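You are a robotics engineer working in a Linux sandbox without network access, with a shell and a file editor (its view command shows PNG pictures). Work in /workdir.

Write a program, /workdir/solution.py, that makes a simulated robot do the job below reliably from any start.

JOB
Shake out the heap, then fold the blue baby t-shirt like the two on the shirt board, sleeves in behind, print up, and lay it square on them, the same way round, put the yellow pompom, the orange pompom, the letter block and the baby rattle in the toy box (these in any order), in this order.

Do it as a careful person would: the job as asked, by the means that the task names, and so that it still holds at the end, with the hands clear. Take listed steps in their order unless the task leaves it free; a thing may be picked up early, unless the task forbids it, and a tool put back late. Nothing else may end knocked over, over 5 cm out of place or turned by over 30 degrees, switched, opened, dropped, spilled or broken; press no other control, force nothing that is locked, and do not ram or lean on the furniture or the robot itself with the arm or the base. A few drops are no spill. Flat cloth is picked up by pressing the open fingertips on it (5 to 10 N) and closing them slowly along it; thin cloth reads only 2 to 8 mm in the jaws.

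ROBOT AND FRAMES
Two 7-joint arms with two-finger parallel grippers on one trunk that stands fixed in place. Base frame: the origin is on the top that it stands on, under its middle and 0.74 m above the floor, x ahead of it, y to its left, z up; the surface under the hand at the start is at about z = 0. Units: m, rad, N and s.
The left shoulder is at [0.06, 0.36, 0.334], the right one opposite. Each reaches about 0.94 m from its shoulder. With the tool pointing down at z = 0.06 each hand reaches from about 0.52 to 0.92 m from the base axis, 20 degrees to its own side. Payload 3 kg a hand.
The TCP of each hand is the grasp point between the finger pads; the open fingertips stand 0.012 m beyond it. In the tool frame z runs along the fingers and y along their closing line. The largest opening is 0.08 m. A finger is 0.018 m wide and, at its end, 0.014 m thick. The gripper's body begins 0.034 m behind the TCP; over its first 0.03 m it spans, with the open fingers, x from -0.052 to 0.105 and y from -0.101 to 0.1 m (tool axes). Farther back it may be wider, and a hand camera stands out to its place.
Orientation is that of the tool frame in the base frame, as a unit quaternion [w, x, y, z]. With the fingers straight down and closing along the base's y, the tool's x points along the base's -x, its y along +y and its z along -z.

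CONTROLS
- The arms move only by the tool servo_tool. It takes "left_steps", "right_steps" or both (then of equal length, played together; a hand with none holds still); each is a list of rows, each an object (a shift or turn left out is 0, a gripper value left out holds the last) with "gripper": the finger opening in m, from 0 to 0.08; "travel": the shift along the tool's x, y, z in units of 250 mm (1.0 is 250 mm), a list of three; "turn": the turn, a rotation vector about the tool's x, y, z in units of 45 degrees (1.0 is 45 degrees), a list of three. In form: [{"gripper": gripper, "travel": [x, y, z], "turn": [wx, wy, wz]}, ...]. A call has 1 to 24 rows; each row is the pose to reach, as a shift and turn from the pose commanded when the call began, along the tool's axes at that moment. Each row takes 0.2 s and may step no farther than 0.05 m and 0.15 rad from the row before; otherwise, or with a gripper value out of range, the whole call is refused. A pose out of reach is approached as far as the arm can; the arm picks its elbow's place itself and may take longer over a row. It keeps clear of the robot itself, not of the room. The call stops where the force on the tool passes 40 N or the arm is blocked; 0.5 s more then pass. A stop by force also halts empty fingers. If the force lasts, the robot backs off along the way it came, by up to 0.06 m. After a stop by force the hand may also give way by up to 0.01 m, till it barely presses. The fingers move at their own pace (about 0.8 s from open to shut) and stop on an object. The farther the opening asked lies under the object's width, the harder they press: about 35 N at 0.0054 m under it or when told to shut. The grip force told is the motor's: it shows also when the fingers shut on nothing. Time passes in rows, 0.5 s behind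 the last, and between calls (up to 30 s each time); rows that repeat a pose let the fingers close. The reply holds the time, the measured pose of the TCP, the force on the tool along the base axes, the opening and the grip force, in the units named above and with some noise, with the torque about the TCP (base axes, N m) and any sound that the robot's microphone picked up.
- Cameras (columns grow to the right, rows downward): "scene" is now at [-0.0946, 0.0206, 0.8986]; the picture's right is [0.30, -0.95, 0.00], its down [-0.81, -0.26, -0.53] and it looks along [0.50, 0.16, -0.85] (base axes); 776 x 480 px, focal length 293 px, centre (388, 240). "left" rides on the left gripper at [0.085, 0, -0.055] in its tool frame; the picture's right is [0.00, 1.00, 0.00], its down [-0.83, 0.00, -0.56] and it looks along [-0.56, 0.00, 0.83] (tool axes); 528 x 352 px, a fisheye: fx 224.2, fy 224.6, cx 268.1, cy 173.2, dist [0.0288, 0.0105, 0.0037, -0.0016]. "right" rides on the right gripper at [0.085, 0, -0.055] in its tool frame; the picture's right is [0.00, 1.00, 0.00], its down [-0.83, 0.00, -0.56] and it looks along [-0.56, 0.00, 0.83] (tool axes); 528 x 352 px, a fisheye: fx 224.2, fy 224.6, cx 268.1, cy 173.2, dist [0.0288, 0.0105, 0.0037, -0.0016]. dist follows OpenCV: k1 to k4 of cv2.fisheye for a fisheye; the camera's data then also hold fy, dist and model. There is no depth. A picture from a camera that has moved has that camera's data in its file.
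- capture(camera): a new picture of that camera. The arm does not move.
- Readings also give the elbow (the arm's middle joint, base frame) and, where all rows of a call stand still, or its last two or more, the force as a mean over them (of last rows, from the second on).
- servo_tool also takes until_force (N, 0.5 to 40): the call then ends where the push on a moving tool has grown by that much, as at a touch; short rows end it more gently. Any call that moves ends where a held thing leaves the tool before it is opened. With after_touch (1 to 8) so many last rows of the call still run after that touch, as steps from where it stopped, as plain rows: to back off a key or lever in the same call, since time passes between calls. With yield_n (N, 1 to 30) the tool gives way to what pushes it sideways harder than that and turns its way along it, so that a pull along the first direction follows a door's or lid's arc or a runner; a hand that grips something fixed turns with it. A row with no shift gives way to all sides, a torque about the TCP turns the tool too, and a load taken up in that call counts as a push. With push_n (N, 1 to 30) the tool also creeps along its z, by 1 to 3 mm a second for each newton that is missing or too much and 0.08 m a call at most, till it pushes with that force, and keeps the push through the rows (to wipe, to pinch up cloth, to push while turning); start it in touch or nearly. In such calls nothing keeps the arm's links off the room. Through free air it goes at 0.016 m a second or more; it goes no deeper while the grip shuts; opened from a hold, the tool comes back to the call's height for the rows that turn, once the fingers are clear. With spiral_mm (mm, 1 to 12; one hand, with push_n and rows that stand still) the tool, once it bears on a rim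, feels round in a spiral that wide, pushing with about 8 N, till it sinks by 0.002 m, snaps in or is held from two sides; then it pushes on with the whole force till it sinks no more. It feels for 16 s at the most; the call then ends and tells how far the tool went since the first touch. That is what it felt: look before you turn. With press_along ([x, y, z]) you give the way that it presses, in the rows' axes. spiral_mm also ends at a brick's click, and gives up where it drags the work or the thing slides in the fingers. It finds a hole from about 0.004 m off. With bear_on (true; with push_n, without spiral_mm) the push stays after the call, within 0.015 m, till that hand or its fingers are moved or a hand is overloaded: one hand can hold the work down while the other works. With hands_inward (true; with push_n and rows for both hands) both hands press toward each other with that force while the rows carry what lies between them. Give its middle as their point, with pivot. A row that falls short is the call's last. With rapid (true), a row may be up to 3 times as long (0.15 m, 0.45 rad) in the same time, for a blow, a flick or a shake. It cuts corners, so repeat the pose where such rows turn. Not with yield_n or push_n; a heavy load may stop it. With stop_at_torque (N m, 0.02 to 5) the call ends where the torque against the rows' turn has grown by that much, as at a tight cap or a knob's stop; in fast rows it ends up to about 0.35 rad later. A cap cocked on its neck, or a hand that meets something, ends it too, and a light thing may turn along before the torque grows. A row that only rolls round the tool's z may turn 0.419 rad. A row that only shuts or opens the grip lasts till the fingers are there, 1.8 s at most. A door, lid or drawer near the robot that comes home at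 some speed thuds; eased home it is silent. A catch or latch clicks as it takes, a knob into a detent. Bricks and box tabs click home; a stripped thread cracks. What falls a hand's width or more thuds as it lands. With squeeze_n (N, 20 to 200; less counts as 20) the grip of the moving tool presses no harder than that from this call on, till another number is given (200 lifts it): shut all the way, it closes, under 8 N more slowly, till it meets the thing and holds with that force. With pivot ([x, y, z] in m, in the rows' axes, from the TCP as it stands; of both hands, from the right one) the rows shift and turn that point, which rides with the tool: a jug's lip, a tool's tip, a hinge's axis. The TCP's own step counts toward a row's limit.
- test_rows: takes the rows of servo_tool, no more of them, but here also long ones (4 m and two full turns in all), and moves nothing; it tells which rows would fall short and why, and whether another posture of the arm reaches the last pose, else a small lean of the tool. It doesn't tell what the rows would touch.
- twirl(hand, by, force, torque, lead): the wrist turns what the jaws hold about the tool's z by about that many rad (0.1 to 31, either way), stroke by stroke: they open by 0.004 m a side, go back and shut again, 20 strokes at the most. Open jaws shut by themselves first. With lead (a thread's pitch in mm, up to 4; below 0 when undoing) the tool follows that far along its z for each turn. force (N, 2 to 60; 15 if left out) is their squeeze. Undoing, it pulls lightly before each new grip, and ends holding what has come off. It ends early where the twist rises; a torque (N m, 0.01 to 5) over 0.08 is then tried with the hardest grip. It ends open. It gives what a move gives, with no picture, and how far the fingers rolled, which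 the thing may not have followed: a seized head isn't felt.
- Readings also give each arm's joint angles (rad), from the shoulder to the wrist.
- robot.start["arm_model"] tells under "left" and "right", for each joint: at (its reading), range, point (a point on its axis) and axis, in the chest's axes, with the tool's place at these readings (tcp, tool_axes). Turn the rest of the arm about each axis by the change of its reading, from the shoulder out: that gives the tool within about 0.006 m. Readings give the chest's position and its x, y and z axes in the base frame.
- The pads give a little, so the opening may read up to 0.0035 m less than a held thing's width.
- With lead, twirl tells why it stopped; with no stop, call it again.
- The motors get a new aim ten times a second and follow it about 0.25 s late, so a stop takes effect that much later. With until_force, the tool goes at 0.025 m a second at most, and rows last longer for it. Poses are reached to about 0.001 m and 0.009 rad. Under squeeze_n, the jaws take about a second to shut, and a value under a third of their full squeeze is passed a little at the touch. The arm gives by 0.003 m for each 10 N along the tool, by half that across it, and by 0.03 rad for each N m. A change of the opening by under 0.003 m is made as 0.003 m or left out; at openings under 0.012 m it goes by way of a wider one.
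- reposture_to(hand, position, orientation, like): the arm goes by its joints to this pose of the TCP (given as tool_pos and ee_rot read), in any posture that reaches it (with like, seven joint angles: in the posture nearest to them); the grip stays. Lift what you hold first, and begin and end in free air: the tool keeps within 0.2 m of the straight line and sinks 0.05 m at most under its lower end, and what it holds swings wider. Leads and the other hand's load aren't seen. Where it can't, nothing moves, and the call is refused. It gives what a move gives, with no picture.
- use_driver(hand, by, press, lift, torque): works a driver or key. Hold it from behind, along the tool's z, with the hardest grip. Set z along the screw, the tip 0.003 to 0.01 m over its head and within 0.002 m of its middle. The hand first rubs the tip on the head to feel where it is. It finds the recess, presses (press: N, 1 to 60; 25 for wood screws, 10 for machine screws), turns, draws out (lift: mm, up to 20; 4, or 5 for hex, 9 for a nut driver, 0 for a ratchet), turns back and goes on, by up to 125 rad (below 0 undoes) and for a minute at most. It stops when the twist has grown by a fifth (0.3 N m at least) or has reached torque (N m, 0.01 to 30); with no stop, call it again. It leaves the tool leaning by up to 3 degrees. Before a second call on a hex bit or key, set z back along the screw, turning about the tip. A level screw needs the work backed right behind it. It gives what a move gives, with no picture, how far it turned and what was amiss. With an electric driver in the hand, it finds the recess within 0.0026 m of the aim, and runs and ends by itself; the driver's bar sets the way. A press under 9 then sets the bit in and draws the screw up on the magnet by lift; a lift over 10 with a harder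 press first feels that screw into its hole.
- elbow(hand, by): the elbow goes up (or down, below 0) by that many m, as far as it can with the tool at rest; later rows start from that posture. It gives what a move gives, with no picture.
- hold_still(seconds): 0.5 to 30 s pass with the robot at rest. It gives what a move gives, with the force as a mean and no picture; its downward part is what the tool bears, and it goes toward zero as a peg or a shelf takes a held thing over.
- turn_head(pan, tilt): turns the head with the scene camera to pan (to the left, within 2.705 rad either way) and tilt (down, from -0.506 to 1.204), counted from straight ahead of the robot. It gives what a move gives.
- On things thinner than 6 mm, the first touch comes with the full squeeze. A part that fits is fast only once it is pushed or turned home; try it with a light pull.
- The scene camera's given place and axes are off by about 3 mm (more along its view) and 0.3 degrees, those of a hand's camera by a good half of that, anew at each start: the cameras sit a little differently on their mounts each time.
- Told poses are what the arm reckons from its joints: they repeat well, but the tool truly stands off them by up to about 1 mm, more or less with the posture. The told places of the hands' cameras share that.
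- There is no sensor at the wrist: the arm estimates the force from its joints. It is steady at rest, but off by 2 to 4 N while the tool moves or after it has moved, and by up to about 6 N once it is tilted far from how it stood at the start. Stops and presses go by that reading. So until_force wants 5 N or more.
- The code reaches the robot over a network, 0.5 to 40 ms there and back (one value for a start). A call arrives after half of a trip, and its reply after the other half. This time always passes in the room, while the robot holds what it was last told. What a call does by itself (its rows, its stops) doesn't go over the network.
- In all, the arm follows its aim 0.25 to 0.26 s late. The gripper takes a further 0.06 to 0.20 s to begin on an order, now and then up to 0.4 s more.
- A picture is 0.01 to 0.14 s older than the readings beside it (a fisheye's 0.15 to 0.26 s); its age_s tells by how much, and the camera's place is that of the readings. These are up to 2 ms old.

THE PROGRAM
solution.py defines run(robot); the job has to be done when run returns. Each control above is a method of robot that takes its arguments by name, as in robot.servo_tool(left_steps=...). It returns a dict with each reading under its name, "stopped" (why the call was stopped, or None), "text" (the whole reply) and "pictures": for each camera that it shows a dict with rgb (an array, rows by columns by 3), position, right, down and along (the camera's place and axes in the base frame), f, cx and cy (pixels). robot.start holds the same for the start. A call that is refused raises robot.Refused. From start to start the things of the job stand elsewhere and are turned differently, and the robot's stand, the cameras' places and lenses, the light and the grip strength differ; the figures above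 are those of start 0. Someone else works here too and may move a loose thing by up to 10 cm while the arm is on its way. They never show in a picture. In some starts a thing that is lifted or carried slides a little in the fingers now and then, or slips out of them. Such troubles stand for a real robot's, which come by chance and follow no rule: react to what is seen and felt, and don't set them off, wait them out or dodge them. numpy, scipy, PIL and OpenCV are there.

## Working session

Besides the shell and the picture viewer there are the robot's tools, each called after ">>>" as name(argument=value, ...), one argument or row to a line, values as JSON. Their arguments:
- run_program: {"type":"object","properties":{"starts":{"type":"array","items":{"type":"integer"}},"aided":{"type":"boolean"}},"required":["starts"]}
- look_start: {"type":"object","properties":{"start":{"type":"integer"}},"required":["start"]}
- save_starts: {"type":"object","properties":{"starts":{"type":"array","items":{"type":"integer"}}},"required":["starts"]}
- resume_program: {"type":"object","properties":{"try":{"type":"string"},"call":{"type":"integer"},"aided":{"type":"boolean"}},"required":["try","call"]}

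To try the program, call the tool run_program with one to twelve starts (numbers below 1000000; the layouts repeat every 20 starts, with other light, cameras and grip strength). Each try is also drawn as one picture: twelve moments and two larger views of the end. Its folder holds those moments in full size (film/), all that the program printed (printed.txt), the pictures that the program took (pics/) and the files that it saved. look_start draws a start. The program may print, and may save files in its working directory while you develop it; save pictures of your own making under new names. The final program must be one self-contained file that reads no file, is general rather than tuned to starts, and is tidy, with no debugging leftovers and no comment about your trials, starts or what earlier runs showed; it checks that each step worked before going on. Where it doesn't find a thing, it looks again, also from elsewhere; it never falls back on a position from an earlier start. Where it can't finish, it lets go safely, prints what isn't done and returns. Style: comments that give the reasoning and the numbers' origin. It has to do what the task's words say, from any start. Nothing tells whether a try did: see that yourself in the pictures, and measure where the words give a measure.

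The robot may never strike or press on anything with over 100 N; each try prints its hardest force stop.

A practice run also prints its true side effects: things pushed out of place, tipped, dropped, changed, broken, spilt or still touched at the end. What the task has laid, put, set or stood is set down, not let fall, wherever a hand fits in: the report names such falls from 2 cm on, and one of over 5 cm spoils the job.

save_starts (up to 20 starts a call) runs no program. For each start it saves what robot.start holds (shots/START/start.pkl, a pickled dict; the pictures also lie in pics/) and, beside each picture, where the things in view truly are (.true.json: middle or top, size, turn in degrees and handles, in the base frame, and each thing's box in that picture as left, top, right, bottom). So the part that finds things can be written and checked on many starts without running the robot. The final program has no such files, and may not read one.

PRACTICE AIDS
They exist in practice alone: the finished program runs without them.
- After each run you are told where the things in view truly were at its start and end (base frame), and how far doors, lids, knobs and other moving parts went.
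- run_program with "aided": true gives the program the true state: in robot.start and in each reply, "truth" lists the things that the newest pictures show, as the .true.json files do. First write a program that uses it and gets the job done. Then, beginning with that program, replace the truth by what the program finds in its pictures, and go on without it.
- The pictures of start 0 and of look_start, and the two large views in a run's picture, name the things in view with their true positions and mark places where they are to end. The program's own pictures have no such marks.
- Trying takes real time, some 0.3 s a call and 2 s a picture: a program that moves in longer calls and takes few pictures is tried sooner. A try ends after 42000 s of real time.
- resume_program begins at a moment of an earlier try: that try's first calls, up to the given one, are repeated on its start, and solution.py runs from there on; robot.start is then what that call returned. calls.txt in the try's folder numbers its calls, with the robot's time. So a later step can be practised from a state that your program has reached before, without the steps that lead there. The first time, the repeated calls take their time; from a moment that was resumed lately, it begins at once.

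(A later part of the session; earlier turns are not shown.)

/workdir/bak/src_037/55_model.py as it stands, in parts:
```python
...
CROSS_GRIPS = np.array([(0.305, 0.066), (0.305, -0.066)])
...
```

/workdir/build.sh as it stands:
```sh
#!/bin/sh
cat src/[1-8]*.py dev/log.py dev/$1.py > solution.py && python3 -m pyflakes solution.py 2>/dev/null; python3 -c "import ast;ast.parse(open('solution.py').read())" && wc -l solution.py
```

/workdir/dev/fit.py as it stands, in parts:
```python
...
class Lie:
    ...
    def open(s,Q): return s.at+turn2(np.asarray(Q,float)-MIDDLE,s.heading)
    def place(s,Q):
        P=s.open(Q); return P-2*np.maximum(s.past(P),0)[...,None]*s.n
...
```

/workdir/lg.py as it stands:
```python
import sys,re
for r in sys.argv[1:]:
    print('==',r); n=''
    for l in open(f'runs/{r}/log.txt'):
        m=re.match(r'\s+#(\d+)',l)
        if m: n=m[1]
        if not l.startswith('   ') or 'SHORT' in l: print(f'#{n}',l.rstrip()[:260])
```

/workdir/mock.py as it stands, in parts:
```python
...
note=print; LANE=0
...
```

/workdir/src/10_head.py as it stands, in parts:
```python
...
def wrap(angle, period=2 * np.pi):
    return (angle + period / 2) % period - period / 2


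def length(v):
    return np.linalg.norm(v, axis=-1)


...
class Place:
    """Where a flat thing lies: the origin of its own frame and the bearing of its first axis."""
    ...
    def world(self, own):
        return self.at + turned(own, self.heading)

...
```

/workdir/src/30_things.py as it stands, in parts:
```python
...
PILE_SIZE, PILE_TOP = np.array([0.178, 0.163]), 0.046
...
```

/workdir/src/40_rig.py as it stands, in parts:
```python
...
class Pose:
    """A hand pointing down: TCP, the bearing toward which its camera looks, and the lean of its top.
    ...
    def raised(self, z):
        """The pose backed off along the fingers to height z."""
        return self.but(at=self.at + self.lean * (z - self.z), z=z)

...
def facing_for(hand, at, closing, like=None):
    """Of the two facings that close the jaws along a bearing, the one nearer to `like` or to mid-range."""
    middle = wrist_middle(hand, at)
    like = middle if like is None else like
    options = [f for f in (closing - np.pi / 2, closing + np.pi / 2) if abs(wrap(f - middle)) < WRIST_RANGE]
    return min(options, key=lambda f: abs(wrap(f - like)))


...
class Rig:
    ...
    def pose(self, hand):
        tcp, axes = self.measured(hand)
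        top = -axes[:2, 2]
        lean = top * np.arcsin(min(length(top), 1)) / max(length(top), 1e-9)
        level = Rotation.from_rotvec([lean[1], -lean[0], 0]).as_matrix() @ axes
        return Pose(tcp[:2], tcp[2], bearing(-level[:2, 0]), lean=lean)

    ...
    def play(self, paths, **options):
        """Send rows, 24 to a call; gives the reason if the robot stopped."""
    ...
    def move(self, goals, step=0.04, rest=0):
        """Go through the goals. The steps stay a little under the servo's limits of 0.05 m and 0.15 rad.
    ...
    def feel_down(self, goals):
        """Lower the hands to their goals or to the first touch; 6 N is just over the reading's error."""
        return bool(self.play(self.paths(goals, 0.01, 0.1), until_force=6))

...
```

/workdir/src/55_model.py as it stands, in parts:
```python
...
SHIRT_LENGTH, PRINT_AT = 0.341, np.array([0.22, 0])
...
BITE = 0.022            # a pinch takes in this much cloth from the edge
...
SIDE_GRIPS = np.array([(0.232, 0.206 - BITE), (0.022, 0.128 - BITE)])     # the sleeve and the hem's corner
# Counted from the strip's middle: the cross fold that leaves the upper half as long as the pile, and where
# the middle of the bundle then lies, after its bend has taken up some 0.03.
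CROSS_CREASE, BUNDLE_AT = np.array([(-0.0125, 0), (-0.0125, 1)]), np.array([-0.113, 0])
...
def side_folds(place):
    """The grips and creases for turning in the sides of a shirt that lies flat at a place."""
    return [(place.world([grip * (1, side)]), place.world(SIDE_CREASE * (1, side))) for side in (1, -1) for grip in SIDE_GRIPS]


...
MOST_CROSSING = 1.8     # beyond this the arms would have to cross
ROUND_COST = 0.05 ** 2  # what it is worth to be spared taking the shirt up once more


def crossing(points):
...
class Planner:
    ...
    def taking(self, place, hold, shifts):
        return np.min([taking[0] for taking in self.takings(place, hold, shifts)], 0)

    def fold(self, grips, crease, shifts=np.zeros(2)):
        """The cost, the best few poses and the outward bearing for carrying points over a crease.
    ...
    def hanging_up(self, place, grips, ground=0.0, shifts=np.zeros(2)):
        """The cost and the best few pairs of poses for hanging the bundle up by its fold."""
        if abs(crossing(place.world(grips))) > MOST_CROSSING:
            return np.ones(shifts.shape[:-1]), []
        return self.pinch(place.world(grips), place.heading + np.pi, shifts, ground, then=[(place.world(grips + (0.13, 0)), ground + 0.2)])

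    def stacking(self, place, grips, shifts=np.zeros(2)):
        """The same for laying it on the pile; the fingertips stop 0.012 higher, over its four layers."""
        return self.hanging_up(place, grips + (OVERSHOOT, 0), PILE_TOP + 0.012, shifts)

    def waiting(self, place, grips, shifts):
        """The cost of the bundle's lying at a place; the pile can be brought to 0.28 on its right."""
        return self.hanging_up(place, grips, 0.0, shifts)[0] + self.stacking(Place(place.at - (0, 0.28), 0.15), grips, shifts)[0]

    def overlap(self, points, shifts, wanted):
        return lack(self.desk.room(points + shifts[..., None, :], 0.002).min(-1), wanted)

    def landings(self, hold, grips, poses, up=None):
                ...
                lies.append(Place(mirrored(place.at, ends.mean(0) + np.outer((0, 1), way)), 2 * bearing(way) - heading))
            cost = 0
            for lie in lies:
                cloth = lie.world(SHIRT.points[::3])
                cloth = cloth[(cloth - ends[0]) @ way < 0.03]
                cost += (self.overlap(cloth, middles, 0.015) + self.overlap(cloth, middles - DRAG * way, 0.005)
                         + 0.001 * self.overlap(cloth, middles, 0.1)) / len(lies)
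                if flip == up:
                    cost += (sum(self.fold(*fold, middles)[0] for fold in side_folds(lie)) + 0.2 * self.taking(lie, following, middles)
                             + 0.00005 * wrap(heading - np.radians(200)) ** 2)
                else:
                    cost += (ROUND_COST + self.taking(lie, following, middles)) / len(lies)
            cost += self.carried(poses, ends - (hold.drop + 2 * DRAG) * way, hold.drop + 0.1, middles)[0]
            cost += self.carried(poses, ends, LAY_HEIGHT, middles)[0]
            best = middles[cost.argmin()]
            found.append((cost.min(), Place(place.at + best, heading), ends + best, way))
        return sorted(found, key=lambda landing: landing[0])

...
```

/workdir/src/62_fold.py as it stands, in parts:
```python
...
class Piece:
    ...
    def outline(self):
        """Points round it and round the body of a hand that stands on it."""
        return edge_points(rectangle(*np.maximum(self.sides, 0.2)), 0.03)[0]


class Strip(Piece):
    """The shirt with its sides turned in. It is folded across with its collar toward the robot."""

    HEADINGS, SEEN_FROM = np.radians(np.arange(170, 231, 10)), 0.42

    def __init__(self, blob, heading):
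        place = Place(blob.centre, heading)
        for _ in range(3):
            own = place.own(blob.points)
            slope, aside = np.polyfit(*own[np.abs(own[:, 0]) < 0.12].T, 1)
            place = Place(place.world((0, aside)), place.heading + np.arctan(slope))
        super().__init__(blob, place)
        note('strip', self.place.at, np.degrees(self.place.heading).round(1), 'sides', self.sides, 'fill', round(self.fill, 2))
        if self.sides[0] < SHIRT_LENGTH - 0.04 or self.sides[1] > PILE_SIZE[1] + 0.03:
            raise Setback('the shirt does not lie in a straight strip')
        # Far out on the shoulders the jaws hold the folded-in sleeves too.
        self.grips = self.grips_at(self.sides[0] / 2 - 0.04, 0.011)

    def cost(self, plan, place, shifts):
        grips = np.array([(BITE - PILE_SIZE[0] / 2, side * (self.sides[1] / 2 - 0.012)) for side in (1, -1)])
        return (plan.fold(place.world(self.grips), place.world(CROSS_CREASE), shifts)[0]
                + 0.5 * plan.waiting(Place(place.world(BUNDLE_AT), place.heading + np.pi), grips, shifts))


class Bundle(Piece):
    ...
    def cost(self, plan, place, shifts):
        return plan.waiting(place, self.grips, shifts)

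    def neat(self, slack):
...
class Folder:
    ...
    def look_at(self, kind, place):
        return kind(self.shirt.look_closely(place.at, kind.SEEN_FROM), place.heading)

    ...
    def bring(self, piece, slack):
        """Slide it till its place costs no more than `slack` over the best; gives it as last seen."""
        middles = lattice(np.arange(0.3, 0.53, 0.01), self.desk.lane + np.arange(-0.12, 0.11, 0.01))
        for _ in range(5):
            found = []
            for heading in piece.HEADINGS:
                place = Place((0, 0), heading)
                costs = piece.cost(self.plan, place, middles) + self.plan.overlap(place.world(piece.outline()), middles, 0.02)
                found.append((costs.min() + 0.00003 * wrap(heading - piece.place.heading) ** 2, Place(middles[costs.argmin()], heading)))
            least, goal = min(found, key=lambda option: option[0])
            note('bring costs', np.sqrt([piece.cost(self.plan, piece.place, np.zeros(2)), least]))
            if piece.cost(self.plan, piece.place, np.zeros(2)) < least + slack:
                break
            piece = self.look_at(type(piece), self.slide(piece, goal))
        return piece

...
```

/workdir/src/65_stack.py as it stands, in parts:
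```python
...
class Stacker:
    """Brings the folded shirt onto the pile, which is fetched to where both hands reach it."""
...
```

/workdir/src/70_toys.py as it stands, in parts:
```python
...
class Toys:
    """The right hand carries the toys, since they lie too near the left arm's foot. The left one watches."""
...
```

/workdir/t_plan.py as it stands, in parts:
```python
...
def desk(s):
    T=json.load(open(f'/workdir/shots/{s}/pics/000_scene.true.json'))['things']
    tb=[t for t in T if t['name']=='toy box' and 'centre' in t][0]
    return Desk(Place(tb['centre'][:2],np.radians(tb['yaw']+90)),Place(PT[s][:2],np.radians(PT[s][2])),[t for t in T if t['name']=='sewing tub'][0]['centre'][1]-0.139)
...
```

```bash
cd /workdir; python3 - <<'E'
def sub(f,a,b,cnt=1):
    s=open(f).read(); assert a in s,(f,a); open(f,'w').write(s.replace(a,b,cnt))
f='src/62_fold.py'
sub(f,'''        grips = np.array([(BITE - PILE_SIZE[0] / 2, side * (self.sides[1] / 2 - 0.012)) for side in (1, -1)])
        return (plan.fold(place.world(self.grips), place.world(CROSS_CREASE), shifts)[0]
                + 0.5 * plan.waiting(Place(place.world(BUNDLE_AT), place.heading + np.pi), grips, shifts))
''','''        return plan.fold(place.world(self.grips), place.world(CROSS_CREASE), shifts)[0]
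''')
sub(f,'''    """The shirt with its sides turned in. It is folded across with its collar toward the robot."""

    HEADINGS, SEEN_FROM = np.radians(np.arange(170, 231, 10)), 0.42''','''    """The shirt with its sides turned in. It is folded across with its collar or its hem toward the robot."""

    HEADINGS, SEEN_FROM = np.radians(np.r_[0:41:10, 180:221:10]), 0.42''')
sub(f,'''        return plan.waiting(place, self.grips, shifts)
''','''        """The pile can be brought to 0.28 on its right."""
        return (plan.hanging_up(place, self.grips, 0.0, shifts)[0]
                + plan.stacking(Place(place.at - (0, 0.28), 0.15), self.grips, shifts)[0])
''')
sub(f,'''np.arange(0.3, 0.53, 0.01), self.desk.lane + np.arange(-0.12, 0.11, 0.01))''','''np.arange(0.36, 0.53, 0.01), self.desk.lane + np.arange(-0.17, 0.09, 0.01))''')
sub(f,'''+ self.plan.overlap(place.world(piece.outline()), middles, 0.02)
''','''+ self.plan.overlap(place.world(piece.outline()), middles, 0.02)
                costs += 0.001 * length(middles - piece.place.at) ** 2
''')
f='src/55_model.py'
sub(f,'''    def waiting(self, place, grips, shifts):
        """The cost of the bundle's lying at a place; the pile can be brought to 0.28 on its right."""
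        return self.hanging_up(place, grips, 0.0, shifts)[0] + self.stacking(Place(place.at - (0, 0.28), 0.15), grips, shifts)[0]

''','')
sub(f,'''                    cost += (sum(self.fold(*fold, middles)[0] for fold in side_folds(lie)) + 0.2 * self.taking(lie, following, middles)
                             + 0.00005 * wrap(heading - np.radians(200)) ** 2)''','''                    across = self.fold(lie.world(CROSS_GRIPS), lie.world(CROSS_CREASE + (SHIRT_LENGTH / 2, 0)), middles)[0]
                    cost += (sum(self.fold(*fold, middles)[0] for fold in side_folds(lie)) + np.minimum(across, SLIDE_COST)
                             + 0.2 * self.taking(lie, following, middles))''')
sub(f,'''ROUND_COST = 0.05 ** 2  # what it is worth to be spared taking the shirt up once more
''','''ROUND_COST = 0.05 ** 2  # what it is worth to be spared taking the shirt up once more
SLIDE_COST = 0.025 ** 2     # or sliding it
''')
sub(f,'''# Counted from the strip's middle:''','''CROSS_GRIPS = np.array([(0.295, 0.066), (0.295, -0.066)])
# Counted from the strip's middle:''')
E
cat > dev/w.py <<'E'
import traceback
def pat(rig,at,facing,ground):
    p=Pose(at,ground+0.02,facing,0.08)
    rig.move({'right':[p.raised(ground+0.14),p.raised(ground+0.06)]}); rig.feel_down({'right':p.raised(ground+0.009)})
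    rig.play({'right':[rig.pose('right')]*5},push_n=12); rig.move({'right':rig.pose('right').raised(ground+0.1)})
_stack=Stacker.stack
def stack(self,bundle,fussy):
    _stack(self,bundle,fussy)
    p=self.desk.pile; at=p.world((-0.07,0))
    pat(self.rig,at,facing_for('right',at,p.heading+np.pi/2),PILE_TOP); note('PATTED'); self.folder.look_at(Bundle,p)
Stacker.stack=stack
Toys.put_away=lambda self:None
_run = run
def run(robot):
    global ROUNDS, FOLDINGS, print
    ROUNDS, FOLDINGS = 8, 1
    if LANE%2==0: Strip.HEADINGS=np.radians(np.r_[180:221:10])
    _p = print
    def print(*a, **k):
        _p(*a, **k)
        if not k: note('PRINT', *a)
    try: _run(robot); note('END')
    except Exception as e: note('FAILED', traceback.format_exc()[-900:])
E
python3 dev/t_mock.py 5 11 2>&1 | cut -c1-200; cat dev/t_land.py; python3 dev/t_land.py 2>&1 | tail -12 | cut -c1-200;  ./build.sh w
```

```text
== start 5 lane -0.13400000000000004 wall 0.721
strip [ 0.454 -0.282] 25.0 sides [0.329 0.154] fill 1.01
bring costs [0.028 0.013]
slide cloth to [ 0.44  -0.214] 30.0 goal [ 0.44  -0.214] 30.0
strip [ 0.44  -0.214] 30.0 sides [0.329 0.154] fill 1.01
bring costs [0.013 0.013]
OK bring 12.0 s
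0.6910088062286377
fold leans [-0.32, -0.24]
OK cross 15.0 s
bundle [ 0.344 -0.27 ] 210.0 sides [0.175 0.166] fill 0.98 duck [-0.028 -0.   ] 650 grips [ 0.066 -0.065]
bring costs [1.012 0.024]
slide cloth to [ 0.395 -0.202] 290.0 goal [ 0.44  -0.144] 0.0
bundle [ 0.395 -0.201] 290.3 sides [0.175 0.166] fill 0.98 duck [-0.029  0.   ] 652 grips [ 0.065 -0.065]
bring costs [0.071 0.019]
slide cloth to [ 0.44  -0.144] 360.0 goal [ 0.44  -0.144] 0.0
bundle [ 0.439 -0.145] 360.1 sides [0.174 0.166] fill 0.98 duck [-0.029  0.001] 627 grips [ 0.065 -0.065]
bring costs [0.018 0.018]
OK bring 28.7 s
dock cost 0.017
hop to [ 0.47 -0.41] 20.0 leans [0.32, 0.24, 0.24, 0.32] costs [0.013 0.013]
slid [-0.002 -0.001]
slid [-0.002 -0.001]
OK hop 26.5 s
== start 11 lane -0.16000000000000003 wall 0.778
strip [ 0.454 -0.308] 25.0 sides [0.329 0.154] fill 1.01
bring costs [0.018 0.013]
OK bring 2.5 s
0.33014822006225586
fold leans [-0.32, -0.24]
OK cross 15.2 s
bundle [ 0.354 -0.355] 205.1 sides [0.176 0.166] fill 0.98 duck [-0.028 -0.   ] 653 grips [ 0.066 -0.065]
bring costs [1.091 0.025]
slide cloth to [ 0.391 -0.255] 285.0 goal [ 0.43 -0.15] 10.0
bundle [ 0.39  -0.254] 285.4 sides [0.175 0.166] fill 0.98 duck [-0.028 -0.   ] 659 grips [ 0.066 -0.066]
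bring costs [0.177 0.02 ]
slide cloth to [ 0.428 -0.155] 366.0 goal [ 0.43 -0.15] 10.0
bundle [ 0.427 -0.156] 5.6 sides [0.175 0.166] fill 0.98 duck [-0.029  0.   ] 642 grips [ 0.065 -0.065]
bring costs [0.018 0.018]
OK bring 29.3 s
dock cost 0.018
hop to [ 0.45 -0.43] 20.0 leans [0.32, 0.24, 0.32, 0.24] costs [0.013 0.013]
slid [-0. -0.]
slid [-0. -0.]
OK hop 27.3 s
exec(open('/workdir/t_plan.py').read().split("if __name__")[0])
fmt=lambda c,p:f'{np.sqrt(c)*1000:3.0f} {p.world((0.17,0))[0]:.2f},{p.world((0.17,0))[1]:5.2f} {np.degrees(p.heading):3.0f}'
for s in map(int,sys.argv[1:]):
    d=desk(s); d.place_pile(Board(None,d).aside()); P=Planner(d); t=time.time(); out=f'{s:2d} by {d.box.at[1]:.2f} w {d.wall:.2f}'
    poses={'left':Pose((0.3,d.lane+0.22),0.36,0.9-np.pi/2),'right':Pose((0.6,d.lane-0.02),0.36,0.9)}
    c,p,e,w=P.landings(DIAGONAL,DIAGONAL.grips,poses)[0]; out+=' str '+fmt(c-ROUND_COST,p)+f' way {np.degrees(bearing(w)):4.0f}'
    for hold in (SHOULDERS,HEM):
        p0=Place((0.28,d.lane-0.05),0); c,ranked,grips=P.takings(p0,hold)[0]
        for up in (False,True):
            c,q,e,w=P.landings(hold,grips,ranked[0],up)[0]
            out+=f' |{"SH"[hold is HEM]}{int(up)} '+fmt(c,q)+' f'+','.join(f'{np.sqrt(P.fold(*f)[0])*1000:.0f}' for f in folds(q))
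    print(out,round(time.time()-t,1),flush=True)
2013 solution.py
```

```bash
cd /workdir; sed -i 's/for f in folds(q)/for f in side_folds(q)/' dev/t_land.py; python3 dev/t_land.py 5 11 18 2>&1 | cut -c1-220
```

```text
 5 by 0.15 w 0.72 str   7 0.56,-0.27 220 way    4 |S0  27 0.46,-0.21  40 f6,6,8,0 |S1  28 0.36,-0.23 200 f3,0,0,0 |H0  31 0.38,-0.20  30 f0,9,0,7 |H1  27 0.42,-0.23 200 f3,0,0,5 22.5
11 by 0.12 w 0.78 str   5 0.56,-0.29 220 way    4 |S0  16 0.50,-0.30  20 f0,3,0,3 |S1  18 0.44,-0.26 200 f3,0,0,0 |H0  19 0.44,-0.23  30 f0,6,0,0 |H1  15 0.48,-0.26 200 f3,0,0,0 23.1
18 by 0.15 w 0.78 str   5 0.42,-0.21 330 way -174 |S0  16 0.50,-0.27  20 f0,2,0,3 |S1  17 0.44,-0.23 210 f0,0,0,0 |H0  17 0.44,-0.23  30 f0,6,0,0 |H1  15 0.48,-0.26 200 f3,0,0,0 21.2
```

>>> run_program(
  starts=[8,12,18,3,5,13],
  aided=true,
)

```text
start 8: the program ran to its end; ended at 415 s after 256 calls; force stops 0; side effects: none; picture: runs/038_start8/film.png
truly, at the start (base frame, m): blue baby t-shirt middle [0.446, 0.015, 0.03], its own corners (two of the hem, then the upper outer ends) [[0.431, 0.043, 0.001], [0.494, 0.068, 0.002], [0.523, 0.049, 0.001], [0.384, -0.038, 0.001]], the middle of its top edge [0.482, 0.027, 0.034], 22% lying open; pompom middle [0.237, 0.314, 0.028], turned 110.0 degrees; toy box top [0.471, 0.235, 0.01], turned -93.0 degrees; pompom middle [0.244, 0.201, 0.028], turned -93.0 degrees; letter block middle [0.339, 0.304, 0.024], turned -85.0 degrees; baby rattle middle [0.334, 0.2, 0.021], turned -99.0 degrees; toy box middle [0.471, 0.235, 0.031], turned -93.0 degrees; toy board middle [0.381, 0.239, 0.003], turned -93.0 degrees; sewing tub middle [0.68, 0.274, 0.035], turned -89.0 degrees; light switch rocker middle [0.785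, 0.5, 0.453], turned to 7.0 degrees (shut -7.0, open 7.0)
truly, at the end (base frame, m): blue baby t-shirt middle [0.524, -0.108, 0.016], its own corners (two of the hem, then the upper outer ends) [[0.536, -0.041, 0.008], [0.563, -0.094, 0.006], [0.565, -0.126, 0.009], [0.545, -0.137, 0.005]], the middle of its top edge [0.583, -0.057, 0.008], 26% lying open; pompom middle [0.237, 0.314, 0.028], turned 110.0 degrees; toy box top [0.471, 0.235, 0.01], turned -93.0 degrees; pompom middle [0.244, 0.201, 0.028], turned -93.0 degrees; letter block middle [0.339, 0.304, 0.024], turned -85.0 degrees; baby rattle middle [0.334, 0.2, 0.021], turned -99.0 degrees; folded baby t-shirt middle [0.442, -0.344, 0.036], turned -67.0 degrees; toy box middle [0.471, 0.235, 0.031], turned -93.0 degrees; toy board middle [0.381, 0.239, 0.003], turned -93.0 degrees; folded baby t-shirt middle [0.446, -0.336, 0.016], turned -69.0 degrees; shirt board middle [0.443, -0.342, 0.003], turned -70.0 degrees; sewing tub middle [0.68, 0.274, 0.035], turned -89.0 degrees
truly, parts that move: light switch rocker turns from -7 (shut) to 7 (open) degrees: 7 at the start, 7 to 7 on the way, 7 at the end
Not done with the shirt: the shirt does not lie neatly folded on the pile.
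Not done with putting the shirt board back: the shirt board does not go where it is pushed.

start 12: the program ran to its end; ended at 485 s after 275 calls; force stops 0; side effects: none; picture: runs/038_start12/film.png
truly, at the start (base frame, m): blue baby t-shirt middle [0.442, 0.017, 0.034], its own corners (two of the hem, then the upper outer ends) [[0.403, 0.064, 0.002], [0.418, 0.035, 0.002], [0.391, -0.062, 0.006], [0.532, 0.055, 0.001]], the middle of its top edge [0.485, -0.063, 0.007], 23% lying open; pompom middle [0.252, 0.319, 0.028], turned -90.0 degrees; toy box top [0.478, 0.271, 0.01], turned -90.0 degrees; pompom middle [0.234, 0.244, 0.028], turned -90.0 degrees; letter block middle [0.342, 0.332, 0.024], turned -82.0 degrees; baby rattle middle [0.343, 0.228, 0.021], turned -96.0 degrees; light switch rocker middle [0.785, 0.5, 0.453], turned to 7.0 degrees (shut -7.0, open 7.0); toy box middle [0.478, 0.271, 0.031], turned -90.0 degrees; toy board middle [0.388, 0.27, 0.003], turned -90.0 degrees; sewing tub middle [0.679, 0.28, 0.035], turned -90.0 degrees
truly, at the end (base frame, m): blue baby t-shirt middle [0.427, -0.443, 0.058], its own corners (two of the hem, then the upper outer ends) [[0.493, -0.394, 0.048], [0.504, -0.476, 0.057], [0.441, -0.434, 0.067], [0.453, -0.421, 0.052]], the middle of its top edge [0.508, -0.417, 0.043], 30% lying open; pompom middle [0.252, 0.319, 0.028], turned -90.0 degrees; toy box top [0.478, 0.271, 0.01], turned -90.0 degrees; pompom middle [0.234, 0.244, 0.028], turned -90.0 degrees; letter block middle [0.342, 0.332, 0.024], turned -82.0 degrees; baby rattle middle [0.343, 0.228, 0.021], turned -96.0 degrees; folded baby t-shirt middle [0.422, -0.45, 0.036], turned -76.0 degrees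; folded baby t-shirt middle [0.428, -0.442, 0.016], turned -77.0 degrees; shirt board middle [0.425, -0.447, 0.003], turned -76.0 degrees; toy board middle [0.388, 0.27, 0.003], turned -90.0 degrees; toy box middle [0.478, 0.271, 0.031], turned -90.0 degrees; sewing tub middle [0.679, 0.28, 0.035], turned -90.0 degrees
truly, parts that move: light switch rocker turns from -7 (shut) to 7 (open) degrees: 7 at the start, 7 to 7 on the way, 7 at the end

start 18: the program ran to its end; ended at 575 s after 327 calls; force stops 0; side effects: none; picture: runs/038_start18/film.png
truly, at the start (base frame, m): blue baby t-shirt middle [0.462, -0.074, 0.03], its own corners (two of the hem, then the upper outer ends) [[0.477, -0.103, 0.001], [0.414, -0.128, 0.002], [0.385, -0.109, 0.001], [0.524, -0.021, 0.001]], the middle of its top edge [0.426, -0.087, 0.034], 22% lying open; pompom middle [0.254, 0.205, 0.028], turned -90.0 degrees; toy box top [0.479, 0.155, 0.01], turned -90.0 degrees; pompom middle [0.254, 0.11, 0.028], turned -90.0 degrees; letter block middle [0.344, 0.217, 0.024], turned -82.0 degrees; baby rattle middle [0.328, 0.116, 0.021], turned -104.0 degrees; light switch rocker middle [0.785, 0.4, 0.453], turned to 7.0 degrees (shut -7.0, open 7.0); sewing tub middle [0.681, 0.163, 0.035], turned -91.0 degrees; toy box middle [0.479, 0.155, 0.031], turned -90.0 degrees; toy board middle [0.389, 0.155, 0.003], turned -90.0 degrees; door lever middle [0.822, 0.762, 0.281], turned to -0.0 degrees (shut 0.0, open 40.0)
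truly, at the end (base frame, m): blue baby t-shirt middle [0.348, -0.46, 0.058], its own corners (two of the hem, then the upper outer ends) [[0.437, -0.465, 0.054], [0.374, -0.499, 0.053], [0.384, -0.445, 0.07], [0.38, -0.45, 0.057]], the middle of its top edge [0.408, -0.519, 0.051], 29% lying open; pompom middle [0.254, 0.205, 0.028], turned -90.0 degrees; toy box top [0.479, 0.155, 0.01], turned -90.0 degrees; pompom middle [0.254, 0.11, 0.028], turned -90.0 degrees; letter block middle [0.344, 0.217, 0.024], turned -82.0 degrees; baby rattle middle [0.328, 0.116, 0.021], turned -104.0 degrees; folded baby t-shirt middle [0.354, -0.471, 0.036], turned -127.0 degrees; folded baby t-shirt middle [0.357, -0.47, 0.016], turned -128.0 degrees; shirt board middle [0.358, -0.47, 0.003], turned -127.0 degrees; toy board middle [0.389, 0.155, 0.003], turned -90.0 degrees; toy box middle [0.479, 0.155, 0.031], turned -90.0 degrees; light switch rocker middle [0.785, 0.4, 0.453], turned to 7.0 degrees (shut -7.0, open 7.0)
truly, parts that move: light switch rocker turns from -7 (shut) to 7 (open) degrees: 7 at the start, 7 to 7 on the way, 7 at the end; door lever turns from 0 (shut) to 40 (open) degrees: -0 at the start, -0 to -0 on the way, -0 at the end

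start 3: the program ran to its end; ended at 384 s after 243 calls; force stops 0; side effects: none; picture: runs/038_start3/film.png
truly, at the start (base frame, m): blue baby t-shirt middle [0.446, -0.085, 0.03], its own corners (two of the hem, then the upper outer ends) [[0.431, -0.057, 0.001], [0.494, -0.032, 0.002], [0.523, -0.051, 0.001], [0.384, -0.138, 0.002]], the middle of its top edge [0.482, -0.073, 0.034], 22% lying open; pompom middle [0.243, 0.236, 0.028], turned -91.0 degrees; toy box top [0.467, 0.184, 0.01], turned -91.0 degrees; pompom middle [0.242, 0.141, 0.028], turned -91.0 degrees; letter block middle [0.333, 0.248, 0.024], turned -83.0 degrees; baby rattle middle [0.332, 0.144, 0.021], turned -97.0 degrees; toy box middle [0.467, 0.184, 0.031], turned -91.0 degrees; sewing tub middle [0.677, 0.201, 0.035], turned -90.0 degrees; toy board middle [0.377, 0.185, 0.003], turned -91.0 degrees; light switch rocker middle [0.785, 0.4, 0.453], turned to 7.0 degrees (shut -7.0, open 7.0)
truly, at the end (base frame, m): blue baby t-shirt middle [0.465, -0.538, 0.06], its own corners (two of the hem, then the upper outer ends) [[0.545, -0.493, 0.055], [0.5, -0.595, 0.058], [0.479, -0.538, 0.051], [0.443, -0.492, 0.056]], the middle of its top edge [0.55, -0.527, 0.048], 27% lying open; pompom middle [0.243, 0.236, 0.028], turned -91.0 degrees; toy box top [0.467, 0.184, 0.01], turned -91.0 degrees; pompom middle [0.242, 0.141, 0.028], turned -91.0 degrees; letter block middle [0.333, 0.248, 0.024], turned -83.0 degrees; baby rattle middle [0.332, 0.144, 0.021], turned -97.0 degrees; folded baby t-shirt middle [0.475, -0.538, 0.036], turned -80.0 degrees; folded baby t-shirt middle [0.482, -0.531, 0.016], turned -81.0 degrees; shirt board middle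 [0.478, -0.535, 0.003], turned -81.0 degrees; toy box middle [0.467, 0.184, 0.031], turned -91.0 degrees; toy board middle [0.377, 0.185, 0.003], turned -91.0 degrees; light switch rocker middle [0.785, 0.4, 0.453], turned to 7.0 degrees (shut -7.0, open 7.0); sewing tub middle [0.677, 0.201, 0.035], turned -90.0 degrees
truly, parts that move: light switch rocker turns from -7 (shut) to 7 (open) degrees: 7 at the start, 7 to 7 on the way, 7 at the end

start 5: the program ran to its end; ended at 400 s after 233 calls; force stops 0; side effects: none; picture: runs/038_start5/film.png
truly, at the start (base frame, m): blue baby t-shirt middle [0.416, -0.076, 0.034], its own corners (two of the hem, then the upper outer ends) [[0.455, -0.124, 0.002], [0.44, -0.095, 0.002], [0.467, 0.002, 0.006], [0.326, -0.114, 0.001]], the middle of its top edge [0.373, 0.003, 0.007], 23% lying open; pompom middle [0.197, 0.217, 0.028], turned -95.0 degrees; toy box top [0.416, 0.146, 0.01], turned -95.0 degrees; pompom middle [0.194, 0.131, 0.028], turned -85.0 degrees; letter block middle [0.288, 0.22, 0.024], turned -87.0 degrees; baby rattle middle [0.278, 0.117, 0.021], turned -101.0 degrees; light switch rocker middle [0.736, 0.4, 0.453], turned to 7.0 degrees (shut -7.0, open 7.0); toy box middle [0.416, 0.146, 0.031], turned -95.0 degrees; sewing tub middle [0.629, 0.18, 0.035], turned -90.0 degrees; toy board middle [0.327, 0.154, 0.003], turned -95.0 degrees
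truly, at the end (base frame, m): blue baby t-shirt middle [0.447, -0.513, 0.058], its own corners (two of the hem, then the upper outer ends) [[0.541, -0.457, 0.05], [0.522, -0.55, 0.056], [0.448, -0.506, 0.057], [0.461, -0.577, 0.057]], the middle of its top edge [0.526, -0.495, 0.05], 27% lying open; pompom middle [0.197, 0.217, 0.028], turned -95.0 degrees; toy box top [0.416, 0.146, 0.01], turned -95.0 degrees; pompom middle [0.194, 0.131, 0.028], turned -85.0 degrees; letter block middle [0.288, 0.22, 0.024], turned -87.0 degrees; baby rattle middle [0.278, 0.117, 0.021], turned -101.0 degrees; folded baby t-shirt middle [0.433, -0.512, 0.036], turned -94.0 degrees; folded baby t-shirt middle [0.439, -0.515, 0.016], turned -95.0 degrees; shirt board middle [0.438, -0.51, 0.003], turned -94.0 degrees; toy box middle [0.416, 0.146, 0.031], turned -95.0 degrees; toy board middle [0.327, 0.154, 0.003], turned -95.0 degrees; light switch rocker middle [0.736, 0.4, 0.453], turned to 7.0 degrees (shut -7.0, open 7.0); sewing tub middle [0.629, 0.18, 0.035], turned -90.0 degrees
truly, parts that move: light switch rocker turns from -7 (shut) to 7 (open) degrees: 7 at the start, 7 to 7 on the way, 7 at the end

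start 13: the program ran to its end; ended at 520 s after 301 calls; force stops 0; side effects: none; picture: runs/038_start13/film.png
truly, at the start (base frame, m): blue baby t-shirt middle [0.462, 0.026, 0.03], its own corners (two of the hem, then the upper outer ends) [[0.477, -0.003, 0.001], [0.414, -0.028, 0.002], [0.385, -0.009, 0.001], [0.524, 0.078, 0.001]], the middle of its top edge [0.426, 0.013, 0.034], 22% lying open; pompom middle [0.255, 0.307, 0.028], turned 132.0 degrees; toy box top [0.465, 0.247, 0.01], turned -92.0 degrees; pompom middle [0.239, 0.211, 0.028], turned -92.0 degrees; letter block middle [0.332, 0.314, 0.024], turned -84.0 degrees; baby rattle middle [0.329, 0.21, 0.021], turned -98.0 degrees; sewing tub middle [0.674, 0.234, 0.035], turned -89.0 degrees; toy box middle [0.465, 0.247, 0.031], turned -92.0 degrees; light switch rocker middle [0.786, 0.5, 0.453], turned to 7.0 degrees (shut -7.0, open 7.0); toy board middle [0.375, 0.251, 0.003], turned -92.0 degrees
truly, at the end (base frame, m): blue baby t-shirt middle [0.472, -0.394, 0.057], its own corners (two of the hem, then the upper outer ends) [[0.561, -0.4, 0.062], [0.502, -0.511, 0.055], [0.531, -0.397, 0.054], [0.472, -0.406, 0.051]], the middle of its top edge [0.555, -0.42, 0.059], 32% lying open; pompom middle [0.255, 0.307, 0.028], turned 132.0 degrees; toy box top [0.465, 0.247, 0.01], turned -92.0 degrees; pompom middle [0.239, 0.211, 0.028], turned -92.0 degrees; letter block middle [0.332, 0.314, 0.024], turned -84.0 degrees; baby rattle middle [0.329, 0.21, 0.021], turned -98.0 degrees; folded baby t-shirt middle [0.462, -0.399, 0.036], turned -115.0 degrees; folded baby t-shirt middle [0.467, -0.405, 0.016], turned -116.0 degrees; toy box middle [0.465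, 0.247, 0.031], turned -92.0 degrees; toy board middle [0.375, 0.251, 0.003], turned -92.0 degrees; shirt board middle [0.468, -0.398, 0.003], turned -116.0 degrees; sewing tub middle [0.674, 0.234, 0.035], turned -89.0 degrees
truly, parts that move: light switch rocker turns from -7 (shut) to 7 (open) degrees: 7 at the start, 7 to 7 on the way, 7 at the end
Not done with the shirt: the shirt does not lie neatly folded on the pile.
```

```bash
cd /workdir; for s in 8 12 18 3 5 13; do python3 lg.py 038_start$s | grep -v SHORT | grep -v -e ' board ' -e ' push ' -e 'slide to' -e 'fold leans' -e 'slid \[' | cut -c1-170; done
```

```text
== 038_start8
#28 open_out: area 0.0206 shown 0.13 flat False up False holds [] at [0.342 0.009] 168.0
#65 stretch to [ 0.56  -0.185] 220.0 way 4.0 cost 0.05
#74 open_out: area 0.0625 shown 0.48 flat False up False holds [1, 2] at [ 0.56  -0.199] 150.0
#84 lay_out 1 to [ 0.42  -0.165] 210.0 cost 0.016 best 0.016 crossing [-30.  30.]
#100 open_out: area 0.0878 shown 0.74 flat True up False holds [0, 1, 3] at [ 0.435 -0.159] 214.0
#102 close: flat True area 0.0869 [ 0.439 -0.167] 214.8 costs [0.003, 0.0, 0.0, 0.0]
#104 side 1 edges [0.129 0.127 0.123 0.123 0.156 0.153 0.134 0.113]
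#120 side 1 edges [0.12  0.119 0.104 0.085 0.074 0.074 0.077 0.078]
#132 side 1 edges [0.072 0.073 0.07  0.074 0.074 0.074 0.076 0.078]
#132 side -1 edges [0.124 0.125 0.127 0.13  0.182 0.207 0.208 0.167]
#144 side -1 edges [0.113 0.117 0.096 0.07  0.068 0.07  0.074 0.074]
#156 side -1 edges [0.077 0.077 0.075 0.066 0.068 0.072 0.074 0.074]
#156 strip [ 0.441 -0.165] 215.4 sides [0.324 0.146] fill 0.97
#156 bring costs [0.013 0.013]
#173 SETBACK the print of the folded shirt does not show
#176 PRINT Not done with the shirt: the shirt does not lie neatly folded on the pile.
#256 END
== 038_start12
#28 open_out: area 0.0205 shown 0.14 flat False up False holds [] at [0.368 0.074] 176.0
#65 stretch to [ 0.4   -0.131] 330.0 way -174.0 cost 0.05
#75 open_out: area 0.0512 shown 0.35 flat False up True holds [2] at [ 0.364 -0.164] 245.0
#75 lay_out 2 to [ 0.38  -0.101] 330.0 cost 0.051 best 0.051 crossing [-10.  40.]
#92 open_out: area 0.0922 shown 0.84 flat True up True holds [0, 1, 2, 3] at [ 0.377 -0.097] 328.0
#92 lay_out 1 to [ 0.42  -0.131] 210.0 cost 0.015 best 0.015 crossing [-32.  30.]
#113 open_out: area 0.0843 shown 0.51 flat False up False holds [0, 1, 2] at [ 0.429 -0.127] 207.0
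#115 close: flat False area 0.0823 [ 0.428 -0.128] 207.7 costs [0.003, 0.0, 0.0, 0.0]
#117 lay_out 0 to [ 0.48  -0.121] 210.0 cost 0.031 best 0.031 crossing [27. 30.]
#136 open_out: area 0.0861 shown 0.65 flat False up False holds [0, 1] at [ 0.465 -0.129] 209.0
#138 close: flat False area 0.0838 [ 0.462 -0.129] 209.3 costs [0.001, 0.0, 0.0, 0.0]
#140 lay_out 1 to [ 0.42  -0.131] 210.0 cost 0.015 best 0.015 crossing [29. 30.]
#158 open_out: area 0.0912 shown 0.78 flat True up False holds [0, 1, 2, 3] at [ 0.433 -0.124] 213.0
#160 close: flat True area 0.0887 [ 0.43  -0.124] 213.1 costs [0.003, 0.0, 0.0, 0.0]
#162 side 1 edges [0.123 0.125 0.126 0.126 0.166 0.183 0.175 0.147]
#178 side 1 edges [0.091 0.086 0.085 0.083 0.08  0.077 0.074 0.072]
#190 side 1 edges [0.071 0.076 0.081 0.082 0.082 0.08  0.078 0.076]
#190 side -1 edges [0.121 0.122 0.122 0.123 0.164 0.178 0.171 0.154]
#202 side -1 edges [0.067 0.066 0.066 0.066 0.066 0.064 0.066 0.066]
#202 strip [ 0.443 -0.129] 213.5 sides [0.331 0.151] fill 0.99
#202 bring costs [0.013 0.013]
#219 bundle [ 0.531 -0.076] 32.0 sides [0.169 0.16 ] fill 0.96 duck [-0.032  0.012] 663 grips [ 0.063 -0.068]
#219 bring costs [0.022 0.018]
#219 dock cost 0.013
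#229 bundle [ 0.53  -0.075] 31.8 sides [0.169 0.16 ] fill 0.97 duck [-0.032  0.012] 670 grips [ 0.064 -0.068]
#232 hop to [ 0.427 -0.363] 1.0 leans [0.32, 0.24, 0.24, 0.32] costs [0.013 0.013]
#248 bundle [ 0.434 -0.356] -0.9 sides [0.167 0.178] fill 0.91 duck [-0.03   0.002] 629 grips [ 0.053 -0.067]
#250 over [-0.01   0.006 -0.001  0.009] turn -0.0
#254 PATTED
#256 bundle [ 0.43  -0.357] 359.6 sides [0.167 0.178] fill 0.91 duck [-0.029  0.003] 618 grips [ 0.054 -0.067]
#275 END
== 038_start18
#34 open_out: area 0.0211 shown 0.16 flat False up False holds [] at [ 0.57  -0.138] 111.0
#71 stretch to [ 0.4   -0.262] 330.0 way -174.0 cost 0.05
#81 open_out: area 0.0319 shown 0.29 flat False up False holds [0] at [ 0.288 -0.291] 226.0
#121 stretch to [ 0.38  -0.242] 320.0 way 176.0 cost 0.051
#131 open_out: area 0.0576 shown 0.47 flat False up False holds [1, 2] at [ 0.346 -0.231] 318.0
#131 lay_out 1 to [ 0.5   -0.262] 20.0 cost 0.017 best 0.017 crossing [-42.  20.]
#141 SETBACK the cloth is not in the jaws
#149 open_out: area 0.0546 shown 0.42 flat False up False holds [1, 2] at [ 0.342 -0.225] 314.0
#149 lay_out 2 to [ 0.38  -0.162] 330.0 cost 0.056 best 0.056 crossing [64. 40.]
#167 open_out: area 0.0704 shown 0.48 flat False up True holds [1] at [ 0.354 -0.15 ] 335.0
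#167 lay_out 1 to [ 0.44  -0.232] 210.0 cost 0.017 best 0.017 crossing [-25.  30.]
#185 open_out: area 0.0879 shown 0.67 flat True up False holds [0, 1, 2] at [ 0.449 -0.239] 212.0
#187 close: flat True area 0.0883 [ 0.442 -0.234] 211.4 costs [0.0, 0.0, 0.0, 0.0]
#189 side 1 edges [0.128 0.126 0.124 0.125 0.166 0.191 0.196 0.152]
#205 side 1 edges [0.126 0.123 0.107 0.09  0.075 0.073 0.072 0.067]
#217 side 1 edges [0.074 0.08  0.078 0.076 0.075 0.073 0.072 0.068]
#217 side -1 edges [0.121 0.122 0.124 0.125 0.165 0.171 0.166 0.148]
#229 side -1 edges [0.106 0.109 0.079 0.072 0.073 0.074 0.082 0.086]
#241 side -1 edges [0.068 0.073 0.076 0.076 0.076 0.076 0.083 0.086]
#241 strip [ 0.442 -0.232] 209.4 sides [0.329 0.151] fill 0.97
#241 bring costs [0.013 0.013]
#258 bundle [ 0.536 -0.186] 27.3 sides [0.169 0.162] fill 0.92 duck [-0.037  0.005] 655 grips [ 0.066 -0.065]
#258 bring costs [0.223 0.018]
#258 slide cloth to [ 0.47  -0.122] 30.0 goal [ 0.47  -0.122] 30.0
#264 bundle [ 0.47  -0.124] 30.2 sides [0.167 0.166] fill 0.92 duck [-0.036  0.006] 660 grips [ 0.067 -0.066]
#264 bring costs [0.018 0.018]
#264 dock cost 0.019
#280 bundle [ 0.47  -0.124] 30.5 sides [0.167 0.165] fill 0.93 duck [-0.036  0.006] 666 grips [ 0.067 -0.065]
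#283 hop to [ 0.404 -0.442] 9.0 leans [0.24, 0.32, 0.32, 0.24] costs [0.013 0.013]
#299 bundle [ 0.417 -0.438] 14.4 sides [0.169 0.166] fill 0.94 duck [-0.039  0.007] 628 grips [ 0.065 -0.066]
#301 over [-0.015  0.002  0.004  0.006] turn 4.3
#305 PATTED
#307 bundle [ 0.406 -0.442] 15.7 sides [0.168 0.167] fill 0.94 duck [-0.039  0.008] 617 grips [ 0.067 -0.067]
#327 END
== 038_start3
#28 open_out: area 0.0209 shown 0.13 flat False up False holds [] at [ 0.342 -0.124] 176.0
#65 stretch to [ 0.4   -0.213] 330.0 way -174.0 cost 0.05
#75 open_out: area 0.0667 shown 0.57 flat False up False holds [0, 2] at [ 0.396 -0.208] 191.0
#84 lay_out 0 to [ 0.48  -0.203] 210.0 cost 0.032 best 0.032 crossing [11. 30.]
#100 open_out: area 0.0868 shown 0.72 flat True up False holds [0, 1] at [ 0.46 -0.22] 210.0
#102 close: flat True area 0.0873 [ 0.467 -0.213] 210.1 costs [0.003, 0.0, 0.0, 0.0]
#104 side 1 edges [0.128 0.128 0.128 0.128 0.131 0.15  0.158 0.157]
#120 side 1 edges [0.092 0.119 0.11  0.085 0.059 0.054 0.053 0.054]
#132 side 1 edges [0.065 0.07  0.074 0.073 0.058 0.054 0.054 0.055]
#132 side -1 edges [0.126 0.128 0.13  0.132 0.17  0.173 0.157 0.148]
#144 side -1 edges [0.098 0.098 0.067 0.059 0.055 0.054 0.055 0.055]
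#156 side -1 edges [0.072 0.068 0.067 0.062 0.06  0.057 0.056 0.056]
#156 strip [ 0.468 -0.215] 209.8 sides [0.334 0.14 ] fill 0.88
#156 bring costs [0.017 0.017]
#174 bundle [ 0.564 -0.164] 35.6 sides [0.17  0.154] fill 0.93 duck [-0.033  0.009] 764 grips [ 0.058 -0.063]
#174 bring costs [0.241 0.019]
#174 slide cloth to [ 0.51  -0.083] 30.0 goal [ 0.51  -0.083] 30.0
#180 bundle [ 0.512 -0.084] 31.1 sides [0.17  0.155] fill 0.92 duck [-0.032  0.011] 730 grips [ 0.059 -0.062]
#180 bring costs [0.02  0.019]
#180 dock cost 0.014
#196 bundle [ 0.513 -0.085] 31.1 sides [0.17  0.155] fill 0.92 duck [-0.032  0.011] 736 grips [ 0.059 -0.062]
#199 hop to [ 0.41  -0.365] 1.0 leans [0.32, 0.0, 0.24, 0.32] costs [0.024 0.014]
#215 bundle [ 0.419 -0.373] 356.5 sides [0.168 0.164] fill 0.89 duck [-0.034  0.012] 707 grips [ 0.058 -0.06 ]
#217 over [-0.013  0.009  0.007 -0.009] turn -5.1
#221 PATTED
#223 bundle [ 0.409 -0.374] 356.3 sides [0.169 0.164] fill 0.89 duck [-0.034  0.013] 694 grips [ 0.059 -0.059]
#243 END
== 038_start5
#28 open_out: area 0.0246 shown 0.18 flat False up False holds [] at [ 0.494 -0.168] 176.0
#65 stretch to [ 0.34  -0.277] 330.0 way -174.0 cost 0.051
#74 open_out: area 0.0617 shown 0.54 flat False up True holds [1] at [ 0.343 -0.301] 43.0
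#74 lay_out 1 to [ 0.38  -0.247] 210.0 cost 0.029 best 0.029 crossing [43. 30.]
#92 open_out: area 0.0906 shown 0.68 flat True up False holds [0, 1, 2, 3] at [ 0.399 -0.256] 211.0
#94 close: flat True area 0.089 [ 0.382 -0.254] 212.1 costs [0.003, 0.0, 0.003, 0.0]
#96 side 1 edges [0.131 0.13  0.125 0.121 0.159 0.167 0.157 0.139]
#112 side 1 edges [0.122 0.117 0.084 0.074 0.071 0.069 0.065 0.063]
#124 side 1 edges [0.072 0.073 0.074 0.075 0.074 0.071 0.067 0.063]
#124 side -1 edges [0.116 0.12  0.122 0.126 0.182 0.211 0.211 0.161]
#136 side -1 edges [0.068 0.067 0.065 0.064 0.065 0.064 0.064 0.063]
#136 strip [ 0.39  -0.254] 212.2 sides [0.332 0.137] fill 0.96
#136 bring costs [0.057 0.016]
#136 slide cloth to [ 0.44  -0.217] 210.0 goal [ 0.44  -0.217] 210.0
#142 strip [ 0.436 -0.218] 210.6 sides [0.328 0.14 ] fill 0.96
#142 bring costs [0.015 0.015]
#159 bundle [ 0.52  -0.161] 32.2 sides [0.158 0.156] fill 0.95 duck [-0.032  0.01 ] 677 grips [ 0.054 -0.064]
#159 bring costs [0.187 0.02 ]
#159 slide cloth to [ 0.47  -0.107] 20.0 goal [ 0.47  -0.107] 20.0
#165 bundle [ 0.473 -0.107] 20.5 sides [0.163 0.157] fill 0.93 duck [-0.031  0.008] 703 grips [ 0.053 -0.065]
#165 bring costs [0.02 0.02]
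#165 dock cost 0.018
#187 bundle [ 0.473 -0.108] 20.1 sides [0.164 0.158] fill 0.93 duck [-0.032  0.008] 706 grips [ 0.053 -0.065]
#189 hop to [ 0.47  -0.402] 19.0 leans [0.32, 0.24, 0.32, 0.24] costs [0.014 0.014]
#205 bundle [ 0.482 -0.397] 17.3 sides [0.17  0.155] fill 0.92 duck [-0.035  0.006] 721 grips [ 0.049 -0.063]
#207 over [-0.018 -0.004  0.007 -0.005] turn -2.3
#211 PATTED
#213 bundle [ 0.481 -0.398] 18.3 sides [0.17  0.154] fill 0.93 duck [-0.035  0.007] 722 grips [ 0.05  -0.061]
#233 END
== 038_start13
#28 open_out: area 0.0213 shown 0.17 flat False up False holds [] at [ 0.582 -0.014] 321.0
#65 stretch to [ 0.38  -0.122] 330.0 way -174.0 cost 0.05
#74 open_out: area 0.0651 shown 0.47 flat False up False holds [1, 3] at [ 0.369 -0.134] 40.0
#74 lay_out 1 to [ 0.48  -0.163] 30.0 cost 0.016 best 0.016 crossing [40. 30.]
#92 open_out: area 0.0886 shown 0.62 flat False up False holds [0, 1, 2, 3] at [ 0.47  -0.172] 31.0
#94 close: flat False area 0.0872 [ 0.477 -0.175] 30.2 costs [0.0, 0.0, 0.0, 0.008]
#104 lay_out 0 to [ 0.42  -0.153] 30.0 cost 0.032 best 0.032 crossing [31. 30.]
#122 open_out: area 0.0859 shown 0.66 flat True up False holds [0, 1] at [ 0.424 -0.142] 33.0
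#124 close: flat False area 0.0848 [ 0.426 -0.142] 32.5 costs [0.0, 0.003, 0.0, 0.0]
#126 lay_out 1 to [ 0.48  -0.163] 30.0 cost 0.019 best 0.019 crossing [33. 30.]
#145 open_out: area 0.0875 shown 0.66 flat True up False holds [0, 1, 2, 3] at [ 0.469 -0.178] 27.0
#147 close: flat True area 0.0871 [ 0.473 -0.178] 26.9 costs [0.0, 0.0, 0.0, 0.01]
#149 side 1 edges [0.123 0.125 0.128 0.13  0.173 0.202 0.197 0.156]
#165 side 1 edges [0.108 0.112 0.103 0.083 0.07  0.072 0.072 0.071]
#177 side 1 edges [0.063 0.071 0.072 0.07  0.071 0.072 0.072 0.07 ]
#177 side -1 edges [0.128 0.126 0.125 0.123 0.159 0.162 0.163 0.131]
#189 side -1 edges [0.1   0.095 0.088 0.081 0.077 0.072 0.072 0.065]
#201 side -1 edges [0.074 0.079 0.08  0.079 0.077 0.074 0.074 0.066]
#201 strip [ 0.467 -0.185] 28.7 sides [0.327 0.144] fill 0.96
#201 bring costs [0.014 0.014]
#218 bundle [ 0.373 -0.233] 205.4 sides [0.174 0.17 ] fill 0.91 duck [-0.04  -0.002] 670 grips [ 0.072 -0.065]
#218 bring costs [1.004 0.022]
#218 slide cloth to [ 0.41  -0.172] 286.0 goal [ 0.44  -0.123] -10.0
#224 bundle [ 0.409 -0.174] 284.0 sides [0.173 0.173] fill 0.91 duck [-0.037 -0.   ] 664 grips [ 0.073 -0.065]
#224 bring costs [0.05  0.018]
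#224 slide cloth to [ 0.44  -0.123] 350.0 goal [ 0.44  -0.123] -10.0
#230 bundle [ 0.439 -0.124] 349.2 sides [0.172 0.174] fill 0.91 duck [-0.037  0.   ] 666 grips [ 0.073 -0.065]
#230 bring costs [0.017 0.017]
#230 dock cost 0.013
#246 bundle [ 0.439 -0.124] 349.0 sides [0.172 0.174] fill 0.91 duck [-0.036  0.   ] 673 grips [ 0.073 -0.065]
#249 hop to [ 0.435 -0.394] 10.0 leans [0.24, 0.24, 0.24, 0.24] costs [0.012 0.012]
#265 bundle [ 0.443 -0.396] 14.5 sides [0.17  0.189] fill 0.91 duck [-0.04   0.005] 588 grips [ 0.075 -0.059]
#267 over [-0.012  0.012  0.006  0.013] turn 4.3
#267 SETBACK the shirt is not folded neatly
#270 PRINT Not done with the shirt: the shirt does not lie neatly folded on the pile.
#301 END
```

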